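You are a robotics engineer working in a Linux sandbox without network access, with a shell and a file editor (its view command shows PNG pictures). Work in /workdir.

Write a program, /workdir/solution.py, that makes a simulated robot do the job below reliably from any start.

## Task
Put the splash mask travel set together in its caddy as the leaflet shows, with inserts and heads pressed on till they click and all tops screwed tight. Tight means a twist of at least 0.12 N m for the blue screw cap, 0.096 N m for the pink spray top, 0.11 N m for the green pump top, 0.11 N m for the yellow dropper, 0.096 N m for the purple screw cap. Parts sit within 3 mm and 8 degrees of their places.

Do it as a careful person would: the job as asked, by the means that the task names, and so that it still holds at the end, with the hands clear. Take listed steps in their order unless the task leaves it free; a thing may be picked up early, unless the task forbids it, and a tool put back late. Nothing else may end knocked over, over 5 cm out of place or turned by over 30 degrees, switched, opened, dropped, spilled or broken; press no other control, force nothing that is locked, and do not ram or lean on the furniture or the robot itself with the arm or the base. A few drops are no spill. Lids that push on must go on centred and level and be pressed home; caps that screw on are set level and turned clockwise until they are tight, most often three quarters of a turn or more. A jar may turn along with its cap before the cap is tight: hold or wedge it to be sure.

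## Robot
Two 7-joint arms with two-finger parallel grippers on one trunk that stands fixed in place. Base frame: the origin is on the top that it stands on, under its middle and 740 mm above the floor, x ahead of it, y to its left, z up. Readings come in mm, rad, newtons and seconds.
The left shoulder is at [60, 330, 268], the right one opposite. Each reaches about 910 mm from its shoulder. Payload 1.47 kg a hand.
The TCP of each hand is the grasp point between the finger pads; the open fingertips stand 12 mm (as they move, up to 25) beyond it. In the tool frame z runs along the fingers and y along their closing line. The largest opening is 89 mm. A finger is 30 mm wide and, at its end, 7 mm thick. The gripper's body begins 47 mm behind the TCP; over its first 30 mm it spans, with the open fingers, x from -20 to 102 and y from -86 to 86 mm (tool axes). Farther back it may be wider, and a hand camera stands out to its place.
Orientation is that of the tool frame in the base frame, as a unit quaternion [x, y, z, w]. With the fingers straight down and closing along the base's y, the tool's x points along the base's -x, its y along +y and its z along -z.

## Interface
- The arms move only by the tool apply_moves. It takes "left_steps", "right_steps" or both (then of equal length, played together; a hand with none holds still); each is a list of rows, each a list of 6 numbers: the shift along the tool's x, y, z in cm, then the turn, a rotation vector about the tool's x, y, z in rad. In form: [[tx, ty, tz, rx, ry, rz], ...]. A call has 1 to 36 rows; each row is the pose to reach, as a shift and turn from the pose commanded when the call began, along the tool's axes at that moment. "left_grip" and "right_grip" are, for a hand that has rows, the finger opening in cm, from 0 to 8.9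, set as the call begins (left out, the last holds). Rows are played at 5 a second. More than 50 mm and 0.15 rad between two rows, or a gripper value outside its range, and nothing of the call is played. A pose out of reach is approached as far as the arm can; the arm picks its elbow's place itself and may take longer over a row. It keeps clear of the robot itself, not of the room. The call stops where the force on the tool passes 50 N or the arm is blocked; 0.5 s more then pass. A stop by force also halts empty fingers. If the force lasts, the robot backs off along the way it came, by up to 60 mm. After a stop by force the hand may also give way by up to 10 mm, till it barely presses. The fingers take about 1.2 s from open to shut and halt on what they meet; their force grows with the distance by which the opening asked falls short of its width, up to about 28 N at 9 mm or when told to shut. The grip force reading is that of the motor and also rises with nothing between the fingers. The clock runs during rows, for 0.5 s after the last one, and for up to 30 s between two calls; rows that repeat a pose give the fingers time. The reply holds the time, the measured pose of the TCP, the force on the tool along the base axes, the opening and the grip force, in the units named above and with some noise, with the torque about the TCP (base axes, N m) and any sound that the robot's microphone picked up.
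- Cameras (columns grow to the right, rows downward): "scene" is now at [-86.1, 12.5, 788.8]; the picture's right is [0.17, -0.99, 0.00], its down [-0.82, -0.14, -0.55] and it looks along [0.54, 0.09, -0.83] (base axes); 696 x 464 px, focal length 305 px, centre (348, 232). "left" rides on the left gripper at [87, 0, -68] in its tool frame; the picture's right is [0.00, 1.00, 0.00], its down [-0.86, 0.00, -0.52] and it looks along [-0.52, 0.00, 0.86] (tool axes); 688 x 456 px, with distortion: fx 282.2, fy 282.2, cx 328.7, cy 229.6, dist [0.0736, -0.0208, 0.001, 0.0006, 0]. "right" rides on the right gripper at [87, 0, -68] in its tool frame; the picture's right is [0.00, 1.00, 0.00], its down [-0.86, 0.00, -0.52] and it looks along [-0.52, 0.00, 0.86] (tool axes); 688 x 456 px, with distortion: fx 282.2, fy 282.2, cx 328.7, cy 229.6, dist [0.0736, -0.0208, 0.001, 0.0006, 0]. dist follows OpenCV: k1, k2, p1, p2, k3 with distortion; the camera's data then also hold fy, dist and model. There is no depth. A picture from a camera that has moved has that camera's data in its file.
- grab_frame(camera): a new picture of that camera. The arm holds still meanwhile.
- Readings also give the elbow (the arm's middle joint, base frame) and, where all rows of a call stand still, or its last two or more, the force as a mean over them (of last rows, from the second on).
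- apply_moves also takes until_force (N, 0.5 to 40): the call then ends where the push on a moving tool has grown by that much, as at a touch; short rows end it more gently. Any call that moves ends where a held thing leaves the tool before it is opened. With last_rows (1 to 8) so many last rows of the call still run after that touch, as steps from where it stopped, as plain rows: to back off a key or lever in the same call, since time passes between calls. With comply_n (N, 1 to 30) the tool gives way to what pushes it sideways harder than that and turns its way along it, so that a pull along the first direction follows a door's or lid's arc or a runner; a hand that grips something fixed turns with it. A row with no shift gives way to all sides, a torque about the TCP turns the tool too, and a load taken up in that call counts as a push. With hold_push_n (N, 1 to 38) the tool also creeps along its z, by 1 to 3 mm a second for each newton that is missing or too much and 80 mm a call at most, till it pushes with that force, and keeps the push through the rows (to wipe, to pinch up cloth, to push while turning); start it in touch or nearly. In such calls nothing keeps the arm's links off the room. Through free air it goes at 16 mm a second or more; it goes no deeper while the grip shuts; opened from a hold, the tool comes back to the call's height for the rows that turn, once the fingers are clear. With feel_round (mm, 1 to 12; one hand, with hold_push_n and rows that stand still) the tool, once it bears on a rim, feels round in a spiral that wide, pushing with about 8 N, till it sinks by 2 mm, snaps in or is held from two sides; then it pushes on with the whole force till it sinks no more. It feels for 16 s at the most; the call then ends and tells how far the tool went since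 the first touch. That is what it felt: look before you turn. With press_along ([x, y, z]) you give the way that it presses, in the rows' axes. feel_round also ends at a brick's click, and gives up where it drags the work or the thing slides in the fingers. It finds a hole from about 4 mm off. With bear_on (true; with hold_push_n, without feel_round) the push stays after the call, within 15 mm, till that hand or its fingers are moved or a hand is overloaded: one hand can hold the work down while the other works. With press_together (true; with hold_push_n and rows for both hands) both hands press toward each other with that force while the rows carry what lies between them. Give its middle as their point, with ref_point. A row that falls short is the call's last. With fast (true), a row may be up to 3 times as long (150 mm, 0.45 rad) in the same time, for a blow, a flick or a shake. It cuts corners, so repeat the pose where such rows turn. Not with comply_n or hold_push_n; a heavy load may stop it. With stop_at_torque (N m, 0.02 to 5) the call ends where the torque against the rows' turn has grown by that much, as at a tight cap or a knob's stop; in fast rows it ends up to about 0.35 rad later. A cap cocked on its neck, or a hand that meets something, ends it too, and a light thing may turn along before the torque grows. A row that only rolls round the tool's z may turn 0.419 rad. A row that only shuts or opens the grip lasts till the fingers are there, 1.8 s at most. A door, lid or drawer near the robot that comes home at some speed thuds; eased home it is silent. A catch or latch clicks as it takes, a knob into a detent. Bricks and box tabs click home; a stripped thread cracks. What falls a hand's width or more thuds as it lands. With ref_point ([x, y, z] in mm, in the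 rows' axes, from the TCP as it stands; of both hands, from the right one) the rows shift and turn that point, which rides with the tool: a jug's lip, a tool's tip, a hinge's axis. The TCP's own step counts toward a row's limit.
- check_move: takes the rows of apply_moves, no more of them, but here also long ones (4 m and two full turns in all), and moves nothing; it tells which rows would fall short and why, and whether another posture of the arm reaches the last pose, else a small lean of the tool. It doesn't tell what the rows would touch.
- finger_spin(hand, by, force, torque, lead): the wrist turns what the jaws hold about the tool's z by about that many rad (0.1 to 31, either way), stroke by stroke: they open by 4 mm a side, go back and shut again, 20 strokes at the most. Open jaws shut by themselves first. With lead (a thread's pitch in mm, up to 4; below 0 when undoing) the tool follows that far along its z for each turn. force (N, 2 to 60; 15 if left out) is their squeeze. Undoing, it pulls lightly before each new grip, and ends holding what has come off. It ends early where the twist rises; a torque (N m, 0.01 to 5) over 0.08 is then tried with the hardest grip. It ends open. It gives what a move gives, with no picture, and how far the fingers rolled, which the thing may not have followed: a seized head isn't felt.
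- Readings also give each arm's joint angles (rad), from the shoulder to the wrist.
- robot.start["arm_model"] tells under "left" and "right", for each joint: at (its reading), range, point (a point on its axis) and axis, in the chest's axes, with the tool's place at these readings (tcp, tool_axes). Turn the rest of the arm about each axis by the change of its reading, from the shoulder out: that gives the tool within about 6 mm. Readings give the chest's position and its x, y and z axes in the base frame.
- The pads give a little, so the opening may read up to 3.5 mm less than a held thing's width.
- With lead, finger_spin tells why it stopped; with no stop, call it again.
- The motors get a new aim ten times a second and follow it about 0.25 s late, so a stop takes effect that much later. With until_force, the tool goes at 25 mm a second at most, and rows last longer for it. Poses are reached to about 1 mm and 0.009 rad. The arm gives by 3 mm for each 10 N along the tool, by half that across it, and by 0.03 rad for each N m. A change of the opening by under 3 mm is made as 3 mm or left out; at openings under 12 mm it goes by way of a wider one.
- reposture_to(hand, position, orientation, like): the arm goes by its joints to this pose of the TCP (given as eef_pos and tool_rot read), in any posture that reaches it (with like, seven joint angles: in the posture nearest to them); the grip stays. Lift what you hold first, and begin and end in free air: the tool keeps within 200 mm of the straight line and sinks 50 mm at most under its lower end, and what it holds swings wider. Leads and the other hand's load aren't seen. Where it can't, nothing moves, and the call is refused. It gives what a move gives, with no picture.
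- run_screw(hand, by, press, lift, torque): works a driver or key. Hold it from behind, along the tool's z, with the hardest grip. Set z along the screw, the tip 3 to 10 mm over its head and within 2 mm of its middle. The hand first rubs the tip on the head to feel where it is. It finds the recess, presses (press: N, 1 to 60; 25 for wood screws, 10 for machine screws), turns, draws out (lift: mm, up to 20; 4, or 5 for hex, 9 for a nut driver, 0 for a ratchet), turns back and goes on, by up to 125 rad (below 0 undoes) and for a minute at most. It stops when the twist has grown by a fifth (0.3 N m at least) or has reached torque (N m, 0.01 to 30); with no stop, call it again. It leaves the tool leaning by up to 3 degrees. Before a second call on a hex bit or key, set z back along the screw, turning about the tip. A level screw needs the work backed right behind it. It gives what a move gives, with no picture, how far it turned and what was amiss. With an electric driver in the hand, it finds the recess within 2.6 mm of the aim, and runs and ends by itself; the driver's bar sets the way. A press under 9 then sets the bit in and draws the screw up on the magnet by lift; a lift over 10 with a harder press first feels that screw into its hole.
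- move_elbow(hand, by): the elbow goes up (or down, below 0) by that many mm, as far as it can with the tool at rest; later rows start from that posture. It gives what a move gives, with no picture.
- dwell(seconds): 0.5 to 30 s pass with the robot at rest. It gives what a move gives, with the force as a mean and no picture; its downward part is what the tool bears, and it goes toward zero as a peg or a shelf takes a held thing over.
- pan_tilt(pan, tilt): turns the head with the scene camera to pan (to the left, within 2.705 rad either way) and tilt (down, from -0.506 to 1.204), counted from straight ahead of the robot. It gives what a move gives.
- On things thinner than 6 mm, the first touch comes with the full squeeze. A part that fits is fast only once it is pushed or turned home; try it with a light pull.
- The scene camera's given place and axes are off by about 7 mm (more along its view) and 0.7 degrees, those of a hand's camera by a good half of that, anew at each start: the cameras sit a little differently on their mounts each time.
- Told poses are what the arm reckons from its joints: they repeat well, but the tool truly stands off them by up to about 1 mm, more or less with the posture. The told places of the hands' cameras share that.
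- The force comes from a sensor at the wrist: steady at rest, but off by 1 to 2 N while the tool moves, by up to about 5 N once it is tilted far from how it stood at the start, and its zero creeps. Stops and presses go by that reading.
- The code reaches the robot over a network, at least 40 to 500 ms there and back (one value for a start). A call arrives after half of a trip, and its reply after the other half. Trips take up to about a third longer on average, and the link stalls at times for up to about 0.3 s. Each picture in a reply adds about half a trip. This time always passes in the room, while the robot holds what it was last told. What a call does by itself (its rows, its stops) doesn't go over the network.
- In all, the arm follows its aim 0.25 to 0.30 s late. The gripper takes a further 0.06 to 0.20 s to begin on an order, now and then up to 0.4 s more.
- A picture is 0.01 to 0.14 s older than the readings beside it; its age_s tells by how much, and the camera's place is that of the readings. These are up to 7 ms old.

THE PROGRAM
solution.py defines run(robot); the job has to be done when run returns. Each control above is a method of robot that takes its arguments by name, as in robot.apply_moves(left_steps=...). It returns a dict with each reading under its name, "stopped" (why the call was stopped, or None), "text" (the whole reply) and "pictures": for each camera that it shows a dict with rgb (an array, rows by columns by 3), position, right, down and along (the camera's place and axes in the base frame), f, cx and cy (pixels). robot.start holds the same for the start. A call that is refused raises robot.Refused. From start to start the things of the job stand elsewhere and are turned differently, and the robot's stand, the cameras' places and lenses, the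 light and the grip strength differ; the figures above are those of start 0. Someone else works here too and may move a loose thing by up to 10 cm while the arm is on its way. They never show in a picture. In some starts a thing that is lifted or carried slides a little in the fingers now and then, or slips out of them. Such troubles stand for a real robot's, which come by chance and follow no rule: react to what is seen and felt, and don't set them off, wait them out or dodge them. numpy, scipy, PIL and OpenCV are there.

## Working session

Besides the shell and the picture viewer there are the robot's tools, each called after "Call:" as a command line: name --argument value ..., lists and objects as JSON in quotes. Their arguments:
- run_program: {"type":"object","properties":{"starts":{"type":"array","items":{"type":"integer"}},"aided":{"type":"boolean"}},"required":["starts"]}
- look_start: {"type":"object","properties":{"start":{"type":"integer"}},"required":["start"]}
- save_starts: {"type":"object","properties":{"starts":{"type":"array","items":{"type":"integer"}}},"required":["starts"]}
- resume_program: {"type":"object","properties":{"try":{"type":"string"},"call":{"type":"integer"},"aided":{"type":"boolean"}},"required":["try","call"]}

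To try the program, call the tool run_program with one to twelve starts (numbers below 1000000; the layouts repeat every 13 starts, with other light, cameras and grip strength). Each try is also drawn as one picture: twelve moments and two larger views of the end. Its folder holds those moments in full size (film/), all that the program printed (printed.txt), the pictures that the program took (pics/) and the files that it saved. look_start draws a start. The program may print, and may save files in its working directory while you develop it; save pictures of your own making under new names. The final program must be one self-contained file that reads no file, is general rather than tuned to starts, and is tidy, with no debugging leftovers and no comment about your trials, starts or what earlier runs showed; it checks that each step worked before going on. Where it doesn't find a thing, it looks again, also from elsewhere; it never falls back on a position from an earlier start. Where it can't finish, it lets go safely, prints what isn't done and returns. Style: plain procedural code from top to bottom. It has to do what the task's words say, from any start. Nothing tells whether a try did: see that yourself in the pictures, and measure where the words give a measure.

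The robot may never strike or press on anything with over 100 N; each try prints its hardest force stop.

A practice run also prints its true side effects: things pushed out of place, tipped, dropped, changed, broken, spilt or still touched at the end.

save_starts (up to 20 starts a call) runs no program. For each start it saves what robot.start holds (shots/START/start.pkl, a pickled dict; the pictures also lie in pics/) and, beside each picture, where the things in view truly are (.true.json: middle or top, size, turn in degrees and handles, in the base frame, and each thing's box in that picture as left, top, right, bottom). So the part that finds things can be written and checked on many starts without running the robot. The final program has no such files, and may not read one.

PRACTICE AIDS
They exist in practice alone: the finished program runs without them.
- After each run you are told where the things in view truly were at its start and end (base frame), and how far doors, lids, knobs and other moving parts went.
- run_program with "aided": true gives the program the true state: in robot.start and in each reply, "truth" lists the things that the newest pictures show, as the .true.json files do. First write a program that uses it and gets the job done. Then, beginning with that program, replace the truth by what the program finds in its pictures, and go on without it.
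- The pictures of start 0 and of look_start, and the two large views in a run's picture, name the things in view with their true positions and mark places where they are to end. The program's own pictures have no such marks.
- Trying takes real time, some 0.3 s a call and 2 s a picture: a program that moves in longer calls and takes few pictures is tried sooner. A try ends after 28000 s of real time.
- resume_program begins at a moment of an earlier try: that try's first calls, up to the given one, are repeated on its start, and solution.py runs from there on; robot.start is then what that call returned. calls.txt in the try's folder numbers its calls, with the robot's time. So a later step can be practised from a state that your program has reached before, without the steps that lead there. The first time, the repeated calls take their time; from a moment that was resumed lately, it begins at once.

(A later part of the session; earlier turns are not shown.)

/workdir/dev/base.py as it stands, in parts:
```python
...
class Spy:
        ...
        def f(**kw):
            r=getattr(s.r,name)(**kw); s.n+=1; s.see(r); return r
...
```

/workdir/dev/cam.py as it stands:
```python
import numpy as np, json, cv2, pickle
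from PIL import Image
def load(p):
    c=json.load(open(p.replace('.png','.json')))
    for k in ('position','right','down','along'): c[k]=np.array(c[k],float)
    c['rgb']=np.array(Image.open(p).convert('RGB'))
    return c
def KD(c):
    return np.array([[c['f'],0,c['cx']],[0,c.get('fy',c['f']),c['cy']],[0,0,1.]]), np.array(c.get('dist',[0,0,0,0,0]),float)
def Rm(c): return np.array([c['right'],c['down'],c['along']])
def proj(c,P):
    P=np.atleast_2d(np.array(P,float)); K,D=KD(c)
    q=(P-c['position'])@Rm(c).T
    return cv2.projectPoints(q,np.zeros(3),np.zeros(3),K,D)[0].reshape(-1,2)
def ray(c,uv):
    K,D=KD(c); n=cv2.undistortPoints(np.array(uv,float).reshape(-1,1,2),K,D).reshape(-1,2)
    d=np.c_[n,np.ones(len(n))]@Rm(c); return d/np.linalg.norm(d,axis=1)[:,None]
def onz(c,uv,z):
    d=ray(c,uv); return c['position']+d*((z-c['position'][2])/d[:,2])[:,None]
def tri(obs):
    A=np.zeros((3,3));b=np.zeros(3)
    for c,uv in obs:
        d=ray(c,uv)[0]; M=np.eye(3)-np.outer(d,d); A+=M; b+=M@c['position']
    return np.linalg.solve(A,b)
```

View /tmp/m.png

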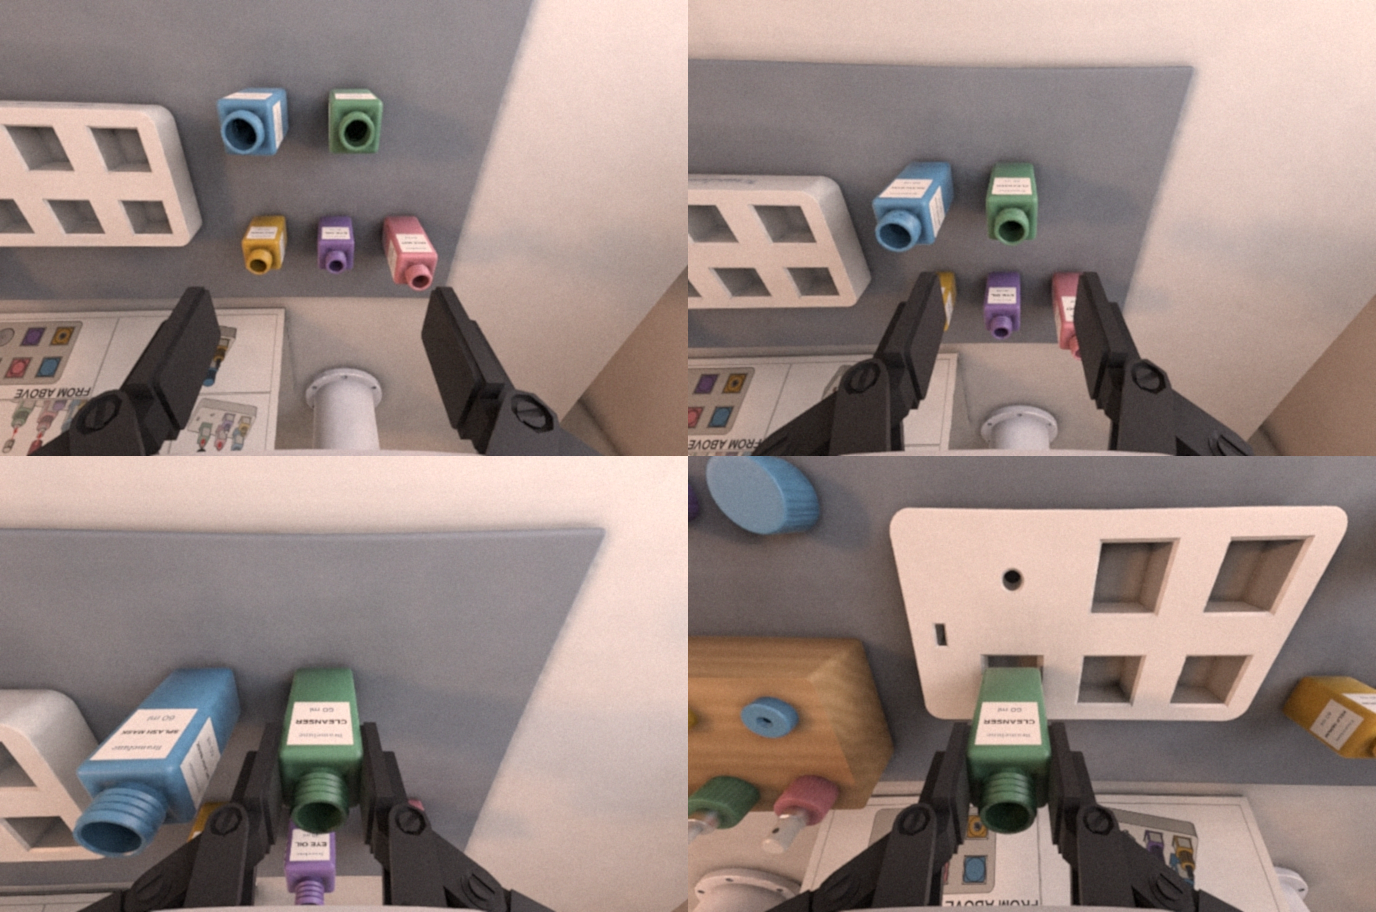

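View /tmp/m2.png

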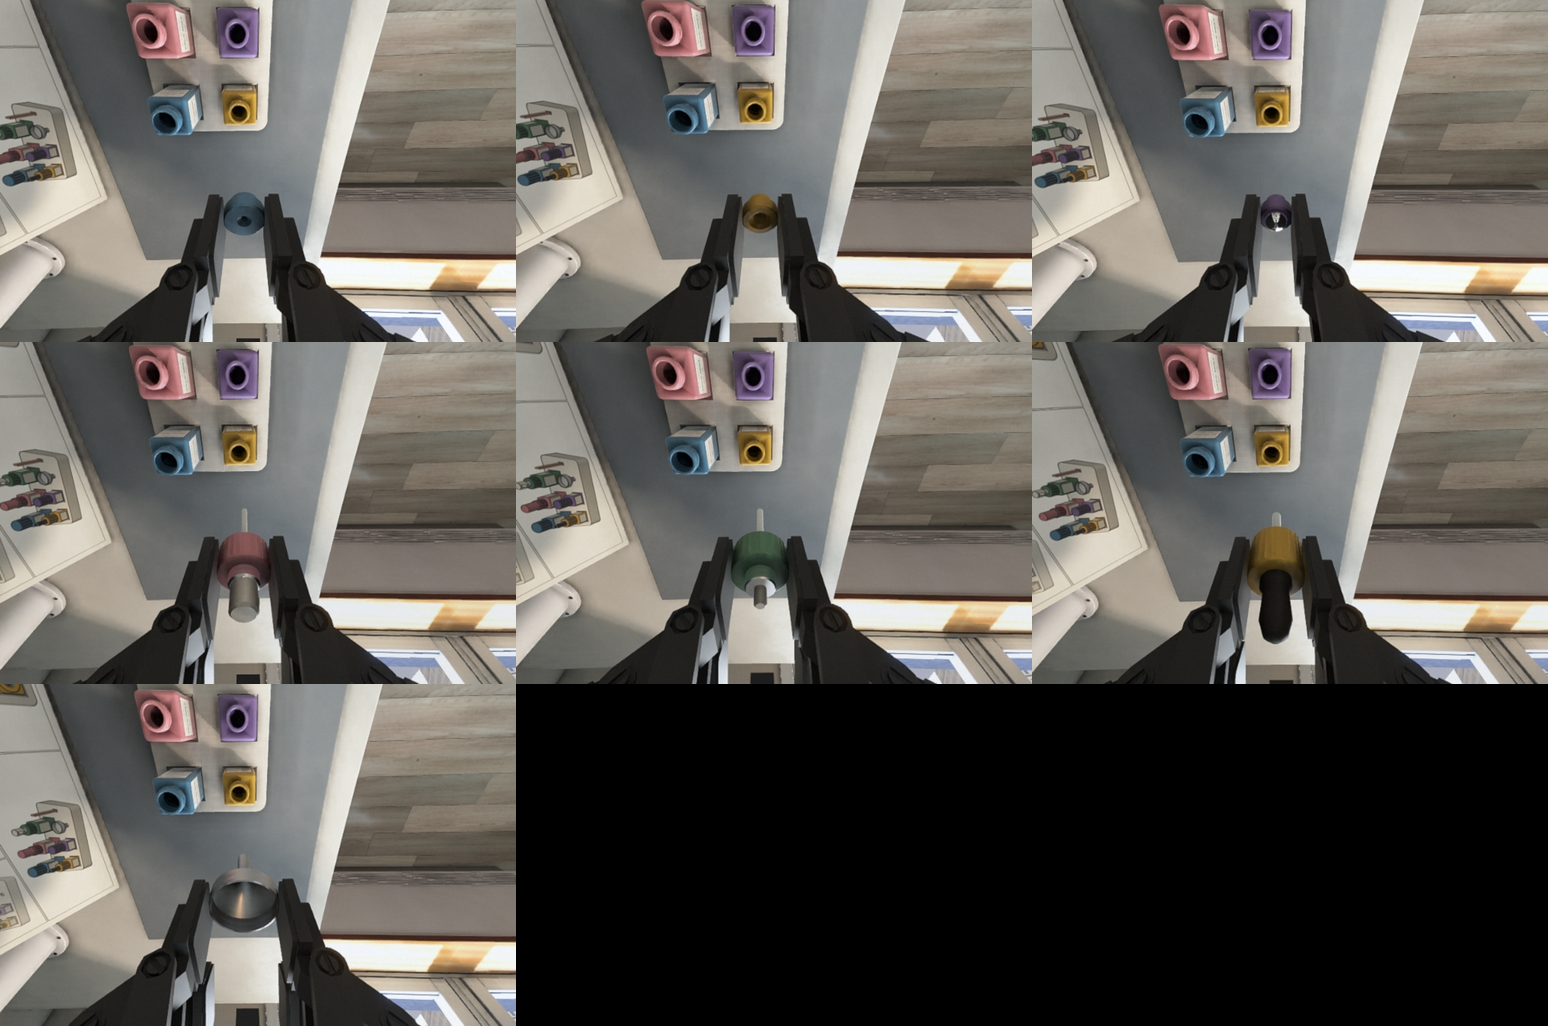

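```bash
cd /workdir; cat > src/a_head.py <<'E'
"""Assemble the splash mask travel set in its caddy, in the order of the leaflet.

Lengths are in mm, angles in degrees, forces in N, unless a name says otherwise.
"""
import cv2
import numpy as np
from scipy.optimize import least_squares
from scipy.spatial.transform import Rotation

# ---------------------------------------------------------------- the product

MAT_TOP, CADDY_TOP, RACK_TOP = 8.0, 40.0, 64.0
CADDY_HALF, CADDY_CORNER, POCKET_HALF = (62.0, 108.0), 11.0, 17.5
# Places in the caddy's own frame, from the leaflet's plan.
POCKETS = {'blue': (-31, -75), 'pink': (-31, -13), 'green': (-31, 49),
           'yellow': (31, -75), 'purple': (31, -13)}
FUNNEL_HOLE, SPATULA_SLOT = (31, 49), (0, 91)
# Hue, its tolerance, and the least saturation, once the caddy looks white.
COLOURS = {'blue': (207, 20, 0.28), 'purple': (265, 28, 0.17), 'pink': (349, 18, 0.17),
           'yellow': (42, 9, 0.51), 'green': (144, 30, 0.16), 'copper': (16, 10, 0.26)}


def rounded_box(half_x, half_y, corner, step=3.0):
    """Points round a rounded rectangle and their outward normals, as complex numbers."""
    points, normals = [], []
    for quarter, (a, b) in enumerate([(half_x, half_y), (half_y, half_x)] * 2):
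        side = np.arange(corner - b, b - corner, step)
        arc = np.exp(1j * np.linspace(0, np.pi / 2, 8, endpoint=False))
        points.append(np.r_[a + 1j * side, a - corner + 1j * (b - corner) + corner * arc] * 1j ** quarter)
        normals.append(np.r_[np.ones(len(side)), arc] * 1j ** quarter)
    return np.concatenate(points), np.concatenate(normals)


def prism(half_x, half_y, corner, bottom, top, bevel=0.0, shift=0.0):
    """Corner points of an upright convex piece with a bevelled upper edge."""
    rim, normals = rounded_box(half_x, half_y, corner, step=100)
    rings = [(rim, bottom), (rim, top - bevel), (rim - normals * bevel, top)]
    return np.vstack([np.c_[ring.real + shift, ring.imag, np.full(len(ring), z)] for ring, z in rings])


def cylinder(diameter, bottom, top, bevel=0.0):
    return prism(diameter / 2, diameter / 2, diameter / 2, bottom, top, bevel)


def bottle(colour, height, neck):
    return dict(colour=colour, rest=MAT_TOP, width=34, turns=4,
                body=[prism(17, 17, 3, 0, height - 14, 1.5), cylinder(neck, height - 14, height)], other=[])


def round_part(colour, rest, width, height, other=()):
    return dict(colour=colour, rest=rest, width=width, turns=0,
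                body=[cylinder(width, 0, height, 0.6)], other=list(other))


# A part's origin is the middle of the face that it rests on. 'body' lists the pieces that have its
# colour and 'other' the remaining ones; 'turns' is its symmetry about its axis (0: fully round).
PARTS = {
    'green bottle': bottle('green', 86, 23),
    'pink bottle': bottle('pink', 86, 21),
    'blue bottle': bottle('blue', 92, 25),
    'purple bottle': bottle('purple', 66, 20),
    'yellow bottle': bottle('yellow', 66, 22),
    'purple ball insert': round_part('purple', RACK_TOP, 18, 8, [cylinder(11.5, 8, 14, 3)]),
    'yellow wiper': round_part('yellow', RACK_TOP, 20, 8),
    'blue reducer': round_part('blue', RACK_TOP, 23.2, 8),
    'green pump top': round_part('green', RACK_TOP, 30, 18, [cylinder(15, 18, 25), cylinder(6, 25, 35)]),
    'pink spray top': round_part('pink', RACK_TOP, 28, 18, [cylinder(15, 18, 39)]),
    'purple screw cap': round_part('purple', MAT_TOP, 26.7, 33),
    'yellow dropper': round_part('yellow', RACK_TOP, 28.8, 27, [cylinder(14.5, 27, 54, 3)]),
    'blue screw cap': round_part('blue', MAT_TOP, 32, 27),
    'white pump head': dict(colour='white', rest=MAT_TOP, width=18, turns=1, other=[],
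                            body=[cylinder(18, 0, 18, 0.6), prism(8, 2.8, 0.5, 11, 17, shift=15)]),
    'pink hood': round_part('pink', MAT_TOP, 22.8, 26),
    'spatula': dict(colour='copper', rest=44.0, width=4, turns=2, body=[prism(6, 2, 0.5, 21, 80)], other=[]),
    'funnel': dict(colour='steel', rest=44.0, width=38, turns=0, body=[cylinder(38, 49.9, 50)], other=[]),
}
E
cat > src/b_vision.py <<'E'
# ---------------------------------------------------------------- pictures

# Per hand: the camera's shift and turn on its mount, the tool's lean, and the colour of white.
MOUNT = {'left': np.zeros(8), 'right': np.zeros(8)}
WHITE = {'left': np.ones(3), 'right': np.ones(3)}


def turn(vector):
    return Rotation.from_rotvec(vector, degrees=True)


def fingertip(opening):
    """How far the fingertips stand beyond the TCP."""
    return np.sqrt(55.0 ** 2 - (opening / 2 - 9) ** 2) - 29.9


def make_view(picture, hand, tcp, tool, opening):
    return dict(hand=hand, rgb=picture['rgb'].astype(np.float32), tcp=tcp, tool=tool, opening=opening,
                eye=np.array(picture['position'], float), maps={},
                axes=np.array([picture['right'], picture['down'], picture['along']], float),
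                focal=np.array([picture['f'], picture['fy']]), dist=picture['dist'],
                centre=np.array([picture['cx'], picture['cy']]))


def project(view, points):
    """Pixel places of points given in the base frame."""
    mount = MOUNT[view['hand']]
    points = view['tcp'] + (points - view['tcp']) @ turn([mount[6], mount[7], 0]).as_matrix()
    seen = ((points - view['eye']) @ view['axes'].T - mount[:3]) @ turn(mount[3:6]).as_matrix()
    depth = np.maximum(seen[..., 2], 1.0)
    x, y = seen[..., 0] / depth, seen[..., 1] / depth
    k1, k2, p1, p2, k3 = view['dist']
    r2 = np.minimum(x * x + y * y, 3.0)
    gain = 1 + r2 * (k1 + r2 * (k2 + r2 * k3))
    bent = np.stack([x * gain + 2 * p1 * x * y + p2 * (r2 + 2 * x * x),
                     y * gain + 2 * p2 * x * y + p1 * (r2 + 2 * y * y)], -1)
    return bent * view['focal'] + view['centre']


def sample(image, pixels):
    """Values of an image at a 2-D array of pixel places; NaN outside it."""
    pixels = np.clip(pixels, -9, 9999).astype(np.float32)
    return cv2.remap(image, pixels[..., 0], pixels[..., 1], cv2.INTER_LINEAR,
                     borderMode=cv2.BORDER_CONSTANT, borderValue=(np.nan,) * 3)


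def finger_mask(view):
    """The pixels that the gripper's own fingers may hide."""
    mask = np.zeros(view['rgb'].shape[:2], np.uint8)
    gap, tip = view['opening'] / 2, fingertip(view['opening'])
    for side in (-1, 1):
        pad = [(gap - 0.5, tip + 1), (gap + 11, tip + 1), (gap - 0.5, tip - 70), (gap + 24, tip - 45)]
        linkage = [(gap + 8, tip - 42), (gap + 26, tip - 42), (gap, -50), (80, -50)]
        for piece in (pad, linkage):
            corners = [(x, side * y, z) for x in (-16, 16) for y, z in piece]
            pixels = project(view, view['tcp'] + view['tool'].apply(corners))
            cv2.fillConvexPoly(mask, cv2.convexHull(pixels.astype(np.int32)), 1)
    return mask > 0


def likeness(view, colour):
    """Per pixel, from 0 to 1, how much it looks like that colour; NaN behind the fingers."""
    if colour not in view['maps']:
        rgb = cv2.GaussianBlur(view['rgb'], (0, 0), 0.6) / WHITE[view['hand']].astype(np.float32)
        hue, saturation, value = cv2.split(cv2.cvtColor(rgb, cv2.COLOR_RGB2HSV))
        if colour in COLOURS:
            middle, tolerance, least = COLOURS[colour]
            off = np.abs((hue - middle + 180) % 360 - 180) / tolerance
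            image = np.clip(1.5 - off, 0, 1) * np.clip(0.5 + (saturation - least) / 0.14, 0, 1)
            image *= np.clip(value / 15 - 1, 0, 1)
        else:
            image = value / np.percentile(value, 98)
            if colour == 'white':
                image = np.clip(2 * image - 0.8, 0, 1) * np.clip(2.5 - saturation / 0.1, 0, 1)
        image[finger_mask(view)] = np.nan
        view['maps'][colour] = image.astype(np.float32)
    return view['maps'][colour]


def find_edges(image, pixels, normals, reach, either_way=False):
    """Along each normal, how far off the image falls most steeply, and by how much it falls."""
    steps = np.arange(-reach - 1.5, reach + 1.6, 0.5)
    along = pixels[:, None] + normals[:, None] * steps[:, None]
    across = normals[:, None, ::-1] * [1, -1]
    profile = sum(sample(image, along + across * side) for side in (-1, 0, 1)) / 3
    fall = profile[:, :-2] - profile[:, 2:]
    fall = np.where(np.isfinite(fall).all(1)[:, None], np.abs(fall) if either_way else fall, 0)
    near = fall[:, 2:-2].argmax(1)[:, None] + np.arange(5)
    weights = np.maximum(np.take_along_axis(fall, near, 1), 0) ** 2 + 1e-9
    return (weights * steps[1:-1][near]).sum(1) / weights.sum(1), fall.max(1)


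def floor_grid(xs, ys, z):
    return np.stack([*np.meshgrid(xs, ys, indexing='ij'), np.full((len(xs), len(ys)), z)], -1)


# ---------------------------------------------------------------- finding the caddy

TABLE_X, TABLE_Y = (200.0, 720.0), (-560.0, 560.0)


def on_caddy(caddy, places, z):
    """Base-frame points of places (complex numbers) on a caddy at (x, y, yaw)."""
    flat = caddy[0] + 1j * caddy[1] + np.asarray(places) * np.exp(1j * np.radians(caddy[2]))
    return np.stack([flat.real, flat.imag, np.full(flat.shape, z)], -1)


def find_caddy(views):
    """Match the caddy's top, with its pockets, to the views laid flat. Gives (x, y, yaw) and a score."""
    xs, ys = np.arange(*TABLE_X, 3.0), np.arange(*TABLE_Y, 3.0)
    layers = np.array([sample(likeness(view, 'steel'), project(view, floor_grid(xs, ys, CADDY_TOP)))
                       for view in views])
    flat = (np.nansum(layers, 0) + 0.05) / (np.isfinite(layers).sum(0) + 0.1)
    span = np.arange(-45, 46) * 3.0
    best = (None, -1.0)
    for yaw in range(0, 360, 3):
        place = (span[:, None] + 1j * span) * np.exp(-1j * np.radians(yaw))
        beyond = np.maximum(np.abs(place.real) - CADDY_HALF[0], np.abs(place.imag) - CADDY_HALF[1])
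        top = beyond < 0
        for x, y in POCKETS.values():
            top &= np.maximum(np.abs(place.real - x), np.abs(place.imag - y)) > POCKET_HALF + 1
        scores = cv2.matchTemplate(flat.astype(np.float32), top.astype(np.float32), cv2.TM_CCOEFF_NORMED,
                                   mask=(beyond < 12).astype(np.float32))
        scores = np.nan_to_num(scores, nan=0, posinf=0, neginf=0)
        i, j = np.unravel_index(scores.argmax(), scores.shape)
        if scores[i, j] > best[1]:
            best = (np.array([xs[i + 45], ys[j + 45], yaw]), scores[i, j])
    return best


def fit_caddy(views, caddy, calibrate):
    """Fit the caddy's outline to one hand's views; with calibrate, also that hand's camera mount.

    Gives the caddy's (x, y, yaw) and the share of the edge points in view that fit.
    """
    hand = views[0]['hand']
    rim, outward = rounded_box(*CADDY_HALF, CADDY_CORNER)
    spread = np.r_[50, 50, 2, 0.3, [10, 10, 10, 2, 2, 2, 1, 1] if calibrate else []]
    first = np.r_[caddy, 0.0, MOUNT[hand] if calibrate else []]

    def outline(state, grow=0.0):
        if calibrate:
            MOUNT[hand] = state[4:]
        return on_caddy(state, rim + outward * (state[3] + grow), CADDY_TOP)

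    def misfit(state):
        points = outline(state)
        return np.concatenate([((project(view, points[use]) - found) * normals).sum(1)
                               for view, use, found, normals in edges] + [(state - first) / spread])

    state = first
    for reach in (14, 7, 3, 2) if calibrate else (4, 2):
        points, edges, in_view = outline(state), [], 0
        for view in views:
            pixels = project(view, points)
            normals = (np.roll(pixels, -1, 0) - np.roll(pixels, 1, 0))[:, ::-1] * [1, -1]
            normals *= np.sign(((project(view, outline(state, 1.0)) - pixels) * normals).sum(1))[:, None]
            normals /= np.linalg.norm(normals, axis=1)[:, None] + 1e-9
            offsets, fall = find_edges(likeness(view, 'steel'), pixels, normals, reach)
            wall_hidden = ((view['eye'] - points) * (outline(state, 1.0) - points)).sum(1) < 0
            use = wall_hidden & (fall > 0.03)
            in_view += (wall_hidden & (fall != 0)).sum()
            edges.append((view, use, (pixels + normals * offsets[:, None])[use], normals[use]))
        state = least_squares(misfit, state, loss='cauchy', f_scale=reach / 8).x
    return state[:3], (np.abs(misfit(state)[:-len(state)]) < 0.6).sum() / max(in_view, 60)


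def measure_white(views, caddy):
    """Take the camera's colour cast from the caddy's white top."""
    places = on_caddy(caddy, np.arange(-48, 49, 6)[:, None] + 1j * np.array([-44, 18, 78]), CADDY_TOP)
    white = np.nanmedian(np.concatenate([sample(view['rgb'], project(view, places)) for view in views]), (0, 1))
    WHITE[views[0]['hand']] = white / white.mean()


# ---------------------------------------------------------------- finding the parts

def silhouette(view, part, place, attitude):
    """Points on the visible outline of a part's coloured pieces, and their outward pixel normals."""
    hulls = []
    for piece in part['body'] + part['other']:
        corners = place + attitude.apply(piece)
        pixels = project(view, corners)
        order = cv2.convexHull(pixels.astype(np.float32), returnPoints=False)[:, 0]
        order = np.r_[order, order[0]]
        sides = np.diff(pixels[order], axis=0)
        lengths = np.linalg.norm(sides, axis=1) + 1e-9
        hulls.append((corners[order], pixels[order[:-1]], sides[:, ::-1] * [1, -1] / lengths[:, None], lengths))
    points, normals = [], []
    for index, (corners, _, outward, lengths) in enumerate(hulls[:len(part['body'])]):
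        ends = np.r_[0, np.cumsum(lengths)]
        marks = np.linspace(0, ends[-1], int(np.clip(ends[-1] / 2.5, 24, 90)), endpoint=False)
        spots = np.stack([np.interp(marks, ends, column) for column in corners.T], -1)
        pixels, free = project(view, spots), np.ones(len(marks), bool)
        for other, (_, starts, other_outward, _) in enumerate(hulls):
            if other != index:
                free &= ((pixels[:, None] - starts) * other_outward).sum(2).max(1) > 1.5
        points.append(spots[free])
        normals.append(outward[np.searchsorted(ends, marks, 'right') - 1][free])
    return np.concatenate(points), np.concatenate(normals)


def match(views, part, place, attitude, shifts):
    """How well the part's outline suits the views at each shift from that place: from 0 to 1."""
    total, count = np.zeros(len(shifts)), np.zeros(len(shifts))
    for view in views:
        points, normals = silhouette(view, part, place, attitude)
        if len(points):
            image, pixels = likeness(view, part['colour']), project(view, points + shifts[:, None])
            if part['colour'] == 'steel':
                contrast = np.minimum(8 * np.abs(sample(image, pixels - 1.5 * normals) - sample(image, pixels + 0.5 * normals)), 1)
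            else:
                contrast = sample(image, pixels - 1.5 * normals) - sample(image, pixels + 1.5 * normals)
            total += np.nansum(contrast, 1) / len(points)
            count += np.isfinite(contrast).mean(1)
    return total / np.maximum(count, 0.6 * min(len(views), 2))


def best_match(views, part, place, attitudes, span):
    """The best score, place and attitude within span of a place."""
    steps = np.arange(-span, span + 0.1, 1.5)
    shifts = floor_grid(steps, steps, 0.0).reshape(-1, 3)
    scores = np.array([match(views, part, place, attitude, shifts) for attitude in attitudes])
    which, where = np.unravel_index(scores.argmax(), scores.shape)
    return scores[which, where], place + shifts[where], attitudes[which]


def refine(views, part, place, attitude, spread, axes=Rotation.identity()):
    """Fit the part's outline to the edges in the views.

    spread tells how far it may be expected to shift along and turn about the given axes.
    """
    def posed(state):
        return place + axes.apply(state[:3]), turn(axes.apply(state[3:6])) * attitude

    def misfit(free):
        at, turned = posed(free * spread)
        return np.concatenate([((project(view, at + turned.apply(spots)) - found) * normals).sum(1) + free[6]
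                               for view, spots, found, normals in edges] + [free])

    spread, free = np.r_[spread, 1.0], np.zeros(7)
    for reach in (4, 3, 2):
        (at, turned), edges = posed(free * spread), []
        for view in views:
            points, normals = silhouette(view, part, at, turned)
            if len(points):
                pixels, steel = project(view, points), part['colour'] == 'steel'
                offsets, fall = find_edges(likeness(view, part['colour']), pixels, normals, reach, steel)
                use = fall > (0.03 if steel else 0.08)
                edges.append((view, turned.inv().apply(points - at)[use],
                              (pixels + normals * offsets[:, None])[use], normals[use]))
        free = least_squares(misfit, free, loss='cauchy', f_scale=reach / 4).x
    return posed(free * spread)


def upright_attitudes(part):
    return [turn([0, 0, yaw]) for yaw in (range(0, 360 // part['turns'], 15) if part['turns'] else [0])]


def candidates(views, part, z):
    """Places on the table where the views agree on the part's colour at that height."""
    xs, ys = np.arange(*TABLE_X, 3.0), np.arange(*TABLE_Y, 3.0)
    grid = floor_grid(xs, ys, z)
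    layers = np.array([sample(likeness(view, part['colour']), project(view, grid)) for view in views])
    agreed = np.nansum(layers, 0) / np.maximum(np.isfinite(layers).sum(0), min(len(views), 2))
    size = part['width'] / 12 + 0.5
    agreed = cv2.GaussianBlur(agreed, (0, 0), size) - cv2.GaussianBlur(agreed, (0, 0), 2.5 * size)
    peaks = (agreed == cv2.dilate(agreed, np.ones((7, 7)))) & (agreed > 0.03)
    return grid[peaks][np.argsort(-agreed[peaks])]
E
cat > dev/t1.py <<'E'
import sys,glob,pickle,time
exec(open('/workdir/src/a_head.py').read()); exec(open('/workdir/src/b_vision.py').read())
from cam import load
np.set_printoptions(precision=2,suppress=True,linewidth=170)
def loadview(f,opening=88.8):
    c=load(f); h='left' if 'left' in f.split('/')[-1] else 'right'; A=np.array([c['right'],c['down'],c['along']])
    M=np.array([[0,1,0],[-.8572,0,-.515],[-.515,0,.8572]]); tool=Rotation.from_matrix(A.T@M)
    return make_view(c,h,c['position']-tool.apply([87,0,-68]),tool,opening)
def files(run,h): return sorted(glob.glob(f'/workdir/runs/{run}/pics/*_{h}.png'))
def draw(v,part,place,att,sc=3,pad=25):
    P,N=silhouette(v,part,place,att); uv=project(v,P); lo=np.maximum(uv.min(0)-pad,0).astype(int); hi=(uv.max(0)+pad).astype(int)
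    im=v['rgb'].copy(); im[finger_mask(v)]*=[1,.6,.6]
    im=cv2.resize(im[lo[1]:hi[1],lo[0]:hi[0]].astype(np.uint8),None,fx=sc,fy=sc,interpolation=cv2.INTER_CUBIC)
    for p in (uv-lo+.5)*sc-.5: cv2.circle(im,tuple(np.round(p).astype(int).tolist()),1,(255,0,0),-1)
    return im
def sheet(ims,out='/tmp/m.png',W=1500):
    x=y=h=0; C=np.zeros((3000,W,3),np.uint8)
    for i in ims:
        i=i[:,:W]
        if x+i.shape[1]>W: x=0;y+=h;h=0
        C[y:y+i.shape[0],x:x+i.shape[1]]=i; x+=i.shape[1]; h=max(h,i.shape[0])
    cv2.imwrite(out,C[:y+h,:,::-1])
TRUE={'green bottle':(503,-220),'pink bottle':(383,-280),'blue bottle':(503,-150),'purple bottle':(383,-210),'yellow bottle':(383,-140),'purple ball insert':(405,326),'yellow wiper':(405,274),'blue reducer':(405,222),
'green pump top':(341,274),'pink spray top':(341,222),'purple screw cap':(508,270),'yellow dropper':(341,326),'blue screw cap':(508,210),'white pump head':(508,390),'pink hood':(508,330),'spatula':(407,382),'funnel':(341,382)}
if __name__=='__main__':
    cal={}
    for s in (1,2,3,4,5,7):
        dy=-100 if s in (1,7) else 0
        for h in MOUNT: MOUNT[h]=np.zeros(8); WHITE[h]=np.ones(3)
        V={h:[loadview(f) for f in files(f'010_start{s}',h)[1:6]] for h in MOUNT}
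        t=time.time(); c,sc=find_caddy([V['left'][0],V['right'][0]]); print(s,c,sc,time.time()-t)
        for h in MOUNT:
            t=time.time(); cc,q=fit_caddy(V[h],c,True); measure_white(V[h],cc); print('  ',cc-[443,40+dy,0],q,MOUNT[h],WHITE[h],time.time()-t)
            cal[s,h]=(cc,MOUNT[h],WHITE[h])
    pickle.dump(cal,open('/workdir/dev/cal.pkl','wb'))
E
cd dev; python3 t1.py
```

```text
1 [443. -59.   0.] 0.9078935 0.9759047031402588
   [ 0.31 -1.87 -0.3 ] 0.97712833545108 [ 1.54 -0.61  4.17  0.25  0.21  0.25  0.12  0.01] [1.01 1.   0.99] 0.19165301322937012
   [-0.53 -0.64  0.19] 0.9293478260869565 [ 2.17 -1.03 -9.53 -0.25  0.46 -0.27 -0.   -0.29] [1.13 0.97 0.9 ] 0.22285771369934082
2 [443.  46.   0.] 0.89304876 0.9598207473754883
   [-0.18  0.09 -0.26] 0.973741794310722 [ 4.02 -1.07 -3.7   0.32 -0.    0.14  0.12 -0.01] [1.03 1.   0.98] 0.18333172798156738
   [ 0.75 -1.16 -0.13] 0.9782330345710627 [2.73 0.94 3.98 0.34 0.37 0.18 0.06 0.04] [1.07 0.99 0.94] 0.1641545295715332
3 [446.  40.   0.] 0.8396539 0.9412753582000732
   [-0.5  -0.13 -0.24] 0.9636163175303197 [-1.21 -2.67  1.38  0.16 -0.15 -0.1  -0.15  0.15] [1.01 1.   0.98] 0.17101144790649414
   [ 0.4  -0.39  0.19] 0.9797859690844233 [-0.19  1.69  2.5  -0.35  0.61 -0.15  0.04 -0.19] [1.03 1.   0.97] 0.17183232307434082
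4 [449.  46.   0.] 0.75488406 0.9527127742767334
   [ 1.29  0.64 -0.09] 0.9864559819413092 [ 4.93  3.65  4.69 -0.05  0.31 -0.36  0.01  0.02] [1.03 1.02 0.96] 0.1746358871459961
   [-0.3 -0.9  0.1] 0.9685681024447031 [-3.78 -1.85 -0.54 -0.19 -0.24  0.21  0.05 -0.03] [1.05 1.   0.94] 0.17470479011535645
5 [446.  40.   0.] 0.8522855 0.9407675266265869
   [-0.25  0.43 -0.13] 0.9832962138084632 [ 0.26  1.93 -0.15 -0.05 -0.02  0.3   0.01 -0.03] [0.99 1.01 1.  ] 0.1526956558227539
   [-0.07 -0.49 -0.03] 0.9764982373678026 [-5.54  0.06  4.72  0.25 -0.46  0.2   0.07  0.08] [1.02 1.01 0.97] 0.227264404296875
7 [449. -59.   0.] 0.879465 0.9664592742919922
   [ 1.15  0.41 -0.11] 0.980719794344473 [-1.5   0.42  4.99 -0.05 -0.09  0.08 -0.01 -0.18] [1.03 1.01 0.96] 0.17198944091796875
   [-0.54 -0.63 -0.13] 0.9749403341288783 [ 1.15  2.67 -5.84 -0.67  0.48  0.3   0.03  0.09] [1.03 1.01 0.96] 0.18915796279907227
```

```bash
cd /workdir/dev; cat > t2.py <<'E'
from t1 import *
cal=pickle.load(open('cal.pkl','rb'))
ims=[]; res={n:[] for n in PARTS}
B=['green bottle','pink bottle','blue bottle','purple bottle','yellow bottle']
for s in (1,2,3,4,5,7):
    dy=-100 if s in (1,7) else 0
    for h in MOUNT: cc,MOUNT[h],WHITE[h]=cal[s,h]
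    for n,part in PARTS.items():
        h='right' if n in B else 'left'; cc=cal[s,h][0]; bias=cc[:2]-[443,40+dy]
        F=files(f'010_start{s}',h)
        if n in B: V=[loadview(F[7+3*B.index(n)],60)]
        elif TRUE[n][0]>500: V=[loadview(F[7])]
        elif TRUE[n][0]>400: V=[loadview(F[8])]
        else: V=[loadview(F[9])]
        p0=np.r_[np.add(TRUE[n],[0,dy])+bias,part['rest']]
        sc,p,a=best_match(V,part,p0+[4,-3,0],upright_attitudes(part),12)
        p,a=refine(V,part,p,a,[5,5,0,0,0,10 if part['turns'] else 0])
        res[n].append('%.2f %5.2f %5.2f %5.1f'%(sc,*(p-p0)[:2],a.as_rotvec(degrees=True)[2]))
        if s==int(sys.argv[1]): ims.append(draw(V[0],part,p,a,pad=12))
for n in res: print('%-18s'%n,'|'.join(res[n]))
sheet(ims)
E
python3 t2.py 2
```

```text
green bottle       0.64  0.02  0.84   0.8|0.71  0.28  0.31  -0.0|0.74  0.87  0.02   0.7|0.73  0.87  0.15   1.3|0.74  0.54 -0.26   0.4|0.69  0.20  0.17   0.7
pink bottle        0.51 -0.20  1.73   0.9|0.60  0.33  0.72   0.1|0.70  1.01  0.23   0.7|0.69  0.46  0.53   0.7|0.60  0.22  0.47   0.8|0.53  0.09  0.88   1.0
blue bottle        0.81  0.15  0.20   0.1|0.80  0.35 -0.21   0.1|0.67  0.82 -0.66  -0.1|0.79  1.19 -0.40   0.1|0.77  0.48 -0.04   0.0|0.65  0.84 -0.50  -1.0
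purple bottle      0.67  0.35  0.75  -0.0|0.78  0.42  0.33  -0.4|0.72  1.10 -0.24  -0.2|0.76  0.84  0.26   0.4|0.82  0.22  0.01  -0.1|0.70  0.42  0.21  -0.3
yellow bottle      0.33  0.57  1.00   0.5|0.40 -0.06  0.32   0.3|0.35  1.06 -0.13   0.3|0.39  0.04  0.25   0.1|0.35 -2.54  0.00   0.2|0.33  0.60  0.26  -0.1
purple ball insert 0.63  0.60 -0.15   0.0|0.72  0.15  0.07   0.0|0.69  0.42 -0.13   0.0|0.67 -0.22  0.11   0.0|0.60 -0.35  0.34   0.0|0.68 -0.32 -0.45   0.0
yellow wiper       0.68  0.22  0.11   0.0|0.65 -0.00  0.02   0.0|0.71  0.08  0.04   0.0|0.61 -0.37  0.41   0.0|0.70 -0.50  0.37   0.0|0.67 -0.33 -0.08   0.0
blue reducer       0.52 -0.10 -0.53   0.0|0.57 -0.31 -0.19   0.0|0.53 -0.18 -0.40   0.0|0.56 -0.48 -0.13   0.0|0.52 -0.73 -0.24   0.0|0.64 -0.49 -0.50   0.0
green pump top     0.38 -0.81 -0.21   0.0|0.48 -1.11 -0.28   0.0|0.40 -7.34 -5.24   0.0|0.39 -1.69 -0.89   0.0|0.38 -6.70 -4.79   0.0|0.43 -1.44 -0.77   0.0
pink spray top     0.75 -0.69 -0.42   0.0|0.61 -1.14 -1.05   0.0|0.77 -0.43 -0.46   0.0|0.66 -1.22 -0.93   0.0|0.63 -1.19 -0.88   0.0|0.70 -0.82 -0.93   0.0
purple screw cap   0.66  0.15 -0.65   0.0|0.70 -0.40 -0.74   0.0|0.80 -0.62 -1.14   0.0|0.74 -0.86 -0.18   0.0|0.73 -0.51 -0.59   0.0|0.75 -0.20 -0.50   0.0
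yellow dropper     0.61  0.49  1.25   0.0|0.64 -0.13 -0.33   0.0|0.65  0.98  1.11   0.0|0.57  0.31  0.57   0.0|0.60  0.17  0.64   0.0|0.51 -0.11  0.83   0.0
blue screw cap     0.73  0.02 -0.90   0.0|0.84 -0.66 -0.80   0.0|0.91 -0.81 -1.60   0.0|0.76 -0.69 -0.64   0.0|0.81 -0.51 -0.95   0.0|0.76 -0.30 -0.85   0.0
white pump head    0.73  0.90  0.29  -1.7|0.72  0.22 -0.07  -1.1|0.65  0.37 -0.15  -1.4|0.70 -0.13  0.44  -1.5|0.67  0.12  0.37  -1.4|0.64  0.34  0.05  -1.4
pink hood          0.76  0.07  0.60   0.0|0.86 -0.28 -0.19   0.0|0.93 -0.55 -0.06   0.0|0.74 -0.95  1.02   0.0|0.85 -0.55  0.44   0.0|0.82 -0.41  0.31   0.0
spatula            0.55  1.62 -0.71  87.2|0.55  1.48 -0.82  89.5|0.55  2.17 -1.33  88.1|0.54  1.26 -1.54  90.7|0.54  1.06 -0.74  90.0|0.56  1.37 -1.80  90.9
funnel             0.91 -0.02  0.90   0.0|0.88 -0.40  0.59   0.0|0.92  0.22  1.09   0.0|0.80 -0.80  0.54   0.0|0.80 -0.89  0.91   0.0|0.93 -0.43  0.14   0.0
```

View /tmp/m.png

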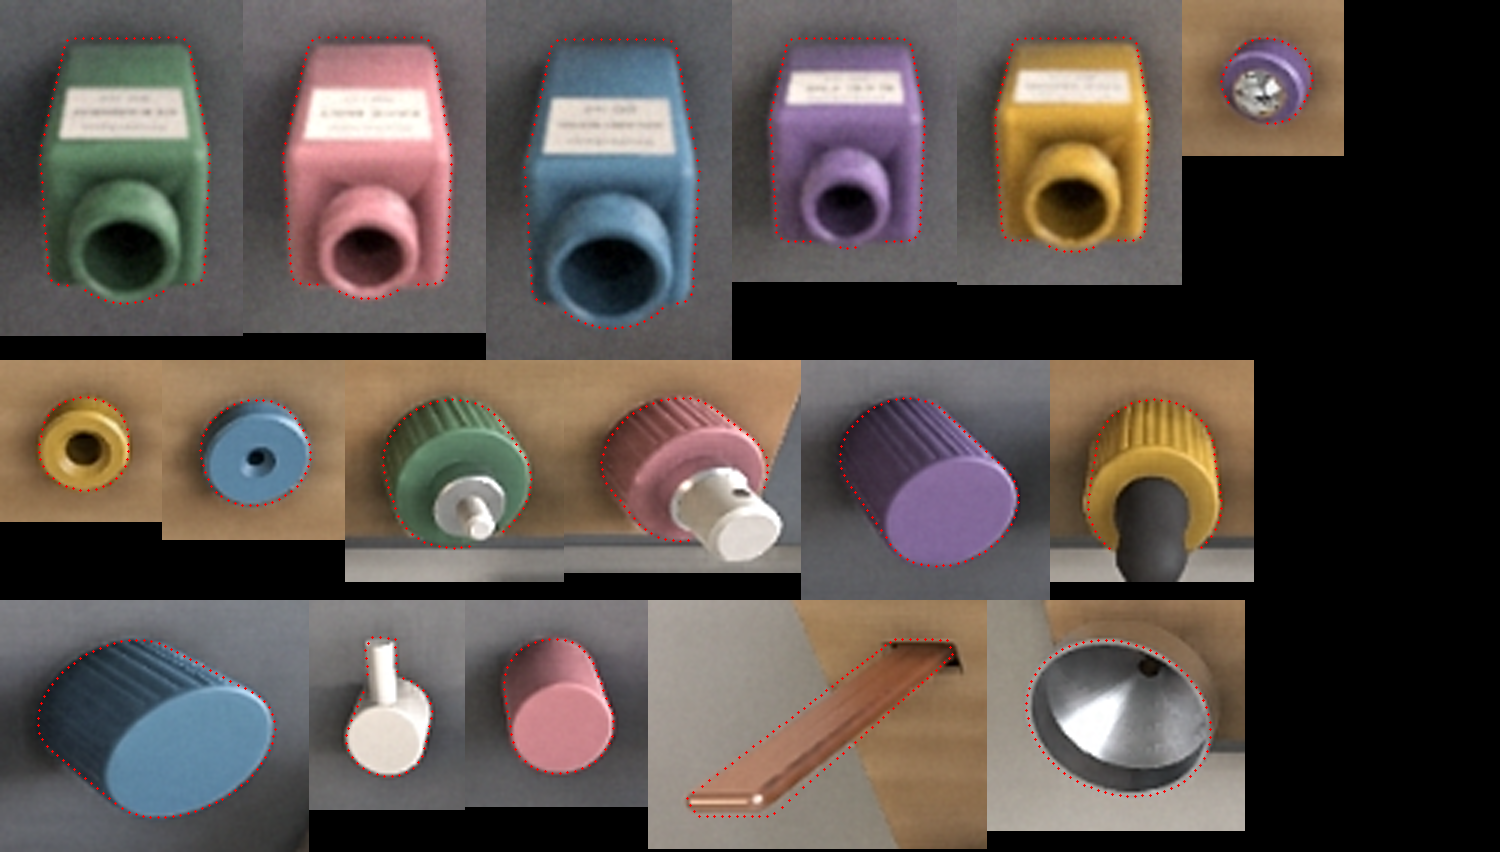

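```bash
cd /workdir/dev; cat > t3.py <<'E'
from t1 import *
cal=pickle.load(open('cal.pkl','rb'))
ims=[]
for s,h,i,box in ((3,'left',9,(180,70,580,260)),(5,'right',19,(230,90,450,290)),(3,'left',8,(60,140,460,330)),(1,'right',19,(230,90,450,290))):
    cc,MOUNT[h],WHITE[h]=cal[s,h]; v=loadview(files(f'010_start{s}',h)[i])
    rgb=v['rgb']/WHITE[h].astype(np.float32); H,S_,V=cv2.split(cv2.cvtColor(cv2.GaussianBlur(rgb,(0,0),.6),cv2.COLOR_RGB2HSV))
    L=np.nan_to_num(np.stack([likeness(v,'copper')+likeness(v,'yellow'),likeness(v,'green')+likeness(v,'yellow'),likeness(v,'blue')],-1))
    for im in (rgb,L*255): ims.append(cv2.resize(np.clip(im,0,255).astype(np.uint8)[box[1]:box[3],box[0]:box[2]],None,fx=1.2,fy=1.2))
    if i==9:
        for r in range(180,235,4): print(r,' '.join('%3.0f/%.2f'%(H[r,c],S_[r,c]) for c in range(378,432,5)))
    if s==5:
        for r in range(120,250,8): print(r,' '.join('%3.0f/%.2f'%(H[r,c],S_[r,c]) for c in range(300,370,6)))
sheet(ims)
E
python3 t3.py
```

```text
180  33/0.40  33/0.40  32/0.39  33/0.40  32/0.39  32/0.40  32/0.40  32/0.41  32/0.39  32/0.40  32/0.40
184  31/0.39  32/0.39  33/0.39  32/0.40  32/0.40  31/0.38  34/0.37  34/0.34  33/0.38  32/0.40  32/0.38
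188  31/0.40  32/0.40  31/0.39  31/0.40  34/0.36  64/0.27  95/0.25 106/0.24 109/0.21  57/0.22  34/0.40
192  31/0.41  30/0.41  31/0.41  35/0.39  87/0.29  93/0.27 101/0.25 116/0.22 118/0.20 116/0.20  68/0.21
196  31/0.44  31/0.44  32/0.44  71/0.31  90/0.28  97/0.27 110/0.24 129/0.24 137/0.25 140/0.25 132/0.23
200  30/0.47  31/0.47  36/0.43  89/0.29  98/0.28 108/0.25 138/0.26 139/0.28 140/0.29 141/0.29 143/0.28
204  31/0.44  31/0.47  45/0.39  84/0.29 105/0.24 136/0.27 143/0.29 140/0.28 139/0.29 140/0.27 141/0.27
208  33/0.41  33/0.44  50/0.35  91/0.29 134/0.24 138/0.27 137/0.28 138/0.28 137/0.26 144/0.27 142/0.28
212  32/0.40  33/0.43  48/0.32 103/0.25 136/0.28 136/0.27 134/0.26 132/0.23 130/0.08 186/0.07 152/0.24
216  31/0.41  32/0.41  36/0.45 111/0.24 134/0.27 128/0.24 123/0.19 160/0.01 253/0.01 231/0.03 203/0.04
220  32/0.39  32/0.41  31/0.42 108/0.22 129/0.25 125/0.24 177/0.03 344/0.01  29/0.08 216/0.03 204/0.02
224  33/0.39  34/0.38  33/0.39  77/0.22 126/0.25 123/0.24  92/0.02  11/0.03  26/0.12  42/0.02 219/0.02
228  31/0.36  33/0.38  32/0.37  37/0.35 120/0.22 125/0.25 126/0.07  14/0.01  25/0.09  19/0.04 156/0.07
232  31/0.20  30/0.21  32/0.19  30/0.17  63/0.10 129/0.23 135/0.26 142/0.15  85/0.06  32/0.03  41/0.07
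120 209/0.12 210/0.12 209/0.12 211/0.12 208/0.13 210/0.12 207/0.12 209/0.12 209/0.12 210/0.11 211/0.11 207/0.11
128 208/0.13 209/0.12 210/0.12 211/0.12 212/0.12 209/0.12 211/0.11 211/0.12 208/0.12 211/0.11 212/0.11 210/0.11
136 212/0.12 211/0.12 212/0.12 211/0.12 211/0.11 209/0.11 209/0.11 209/0.11 210/0.11 212/0.11 210/0.10 209/0.11
144 209/0.12 211/0.12 211/0.11 211/0.11 210/0.11 208/0.10 209/0.10 207/0.09 210/0.10 209/0.10 207/0.09 211/0.11
152 210/0.14 211/0.14 208/0.13 210/0.12 212/0.10 210/0.10 213/0.09 210/0.09 211/0.10 210/0.11 206/0.10 208/0.10
160 211/0.15 209/0.14 209/0.13  42/0.41  42/0.40  43/0.44  44/0.47  44/0.50  44/0.52  44/0.52 212/0.08 209/0.09
168 210/0.14 209/0.12 161/0.03  44/0.36 220/0.04 216/0.04 216/0.04 212/0.04 218/0.03 108/0.02  47/0.32 210/0.11
176 208/0.12 206/0.10  41/0.24  44/0.34  58/0.09  58/0.16  58/0.17  59/0.17  59/0.17  59/0.18  50/0.48 207/0.10
184 208/0.10 205/0.09  39/0.43  43/0.62  43/0.62  43/0.62  42/0.62  43/0.62  43/0.63  42/0.62  44/0.59 210/0.07
192 205/0.10 205/0.10  39/0.34  43/0.63  42/0.69  41/0.62  44/0.60  45/0.50  42/0.66  40/0.70  43/0.61 210/0.11
200 202/0.07 202/0.08  38/0.27  41/0.63  39/0.59  42/0.61  43/0.59  45/0.58  56/0.42  42/0.75  45/0.59 212/0.13
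208 202/0.05 193/0.04  41/0.15  39/0.66  42/0.61  43/0.86  37/0.92  37/0.92  40/0.84  45/0.58  45/0.55 213/0.13
216 202/0.07 208/0.06  55/0.05  39/0.65  42/0.56  43/0.70  43/0.74  41/0.81  40/0.84  43/0.66  45/0.50 212/0.12
224 207/0.09 211/0.09 210/0.09  63/0.02  49/0.04  45/0.24  43/0.44  43/0.47  58/0.05 177/0.02 209/0.09 210/0.12
232 211/0.10 211/0.09 210/0.11 212/0.12 212/0.11 211/0.12 212/0.12 213/0.12 210/0.12 211/0.12 213/0.12 211/0.12
240 212/0.10 214/0.11 213/0.11 209/0.13 211/0.13 211/0.12 213/0.12 211/0.12 212/0.12 214/0.11 212/0.11 210/0.11
248 212/0.11 211/0.11 211/0.12 212/0.12 212/0.12 210/0.12 211/0.13 212/0.13 210/0.12 211/0.12 211/0.12 212/0.12
```

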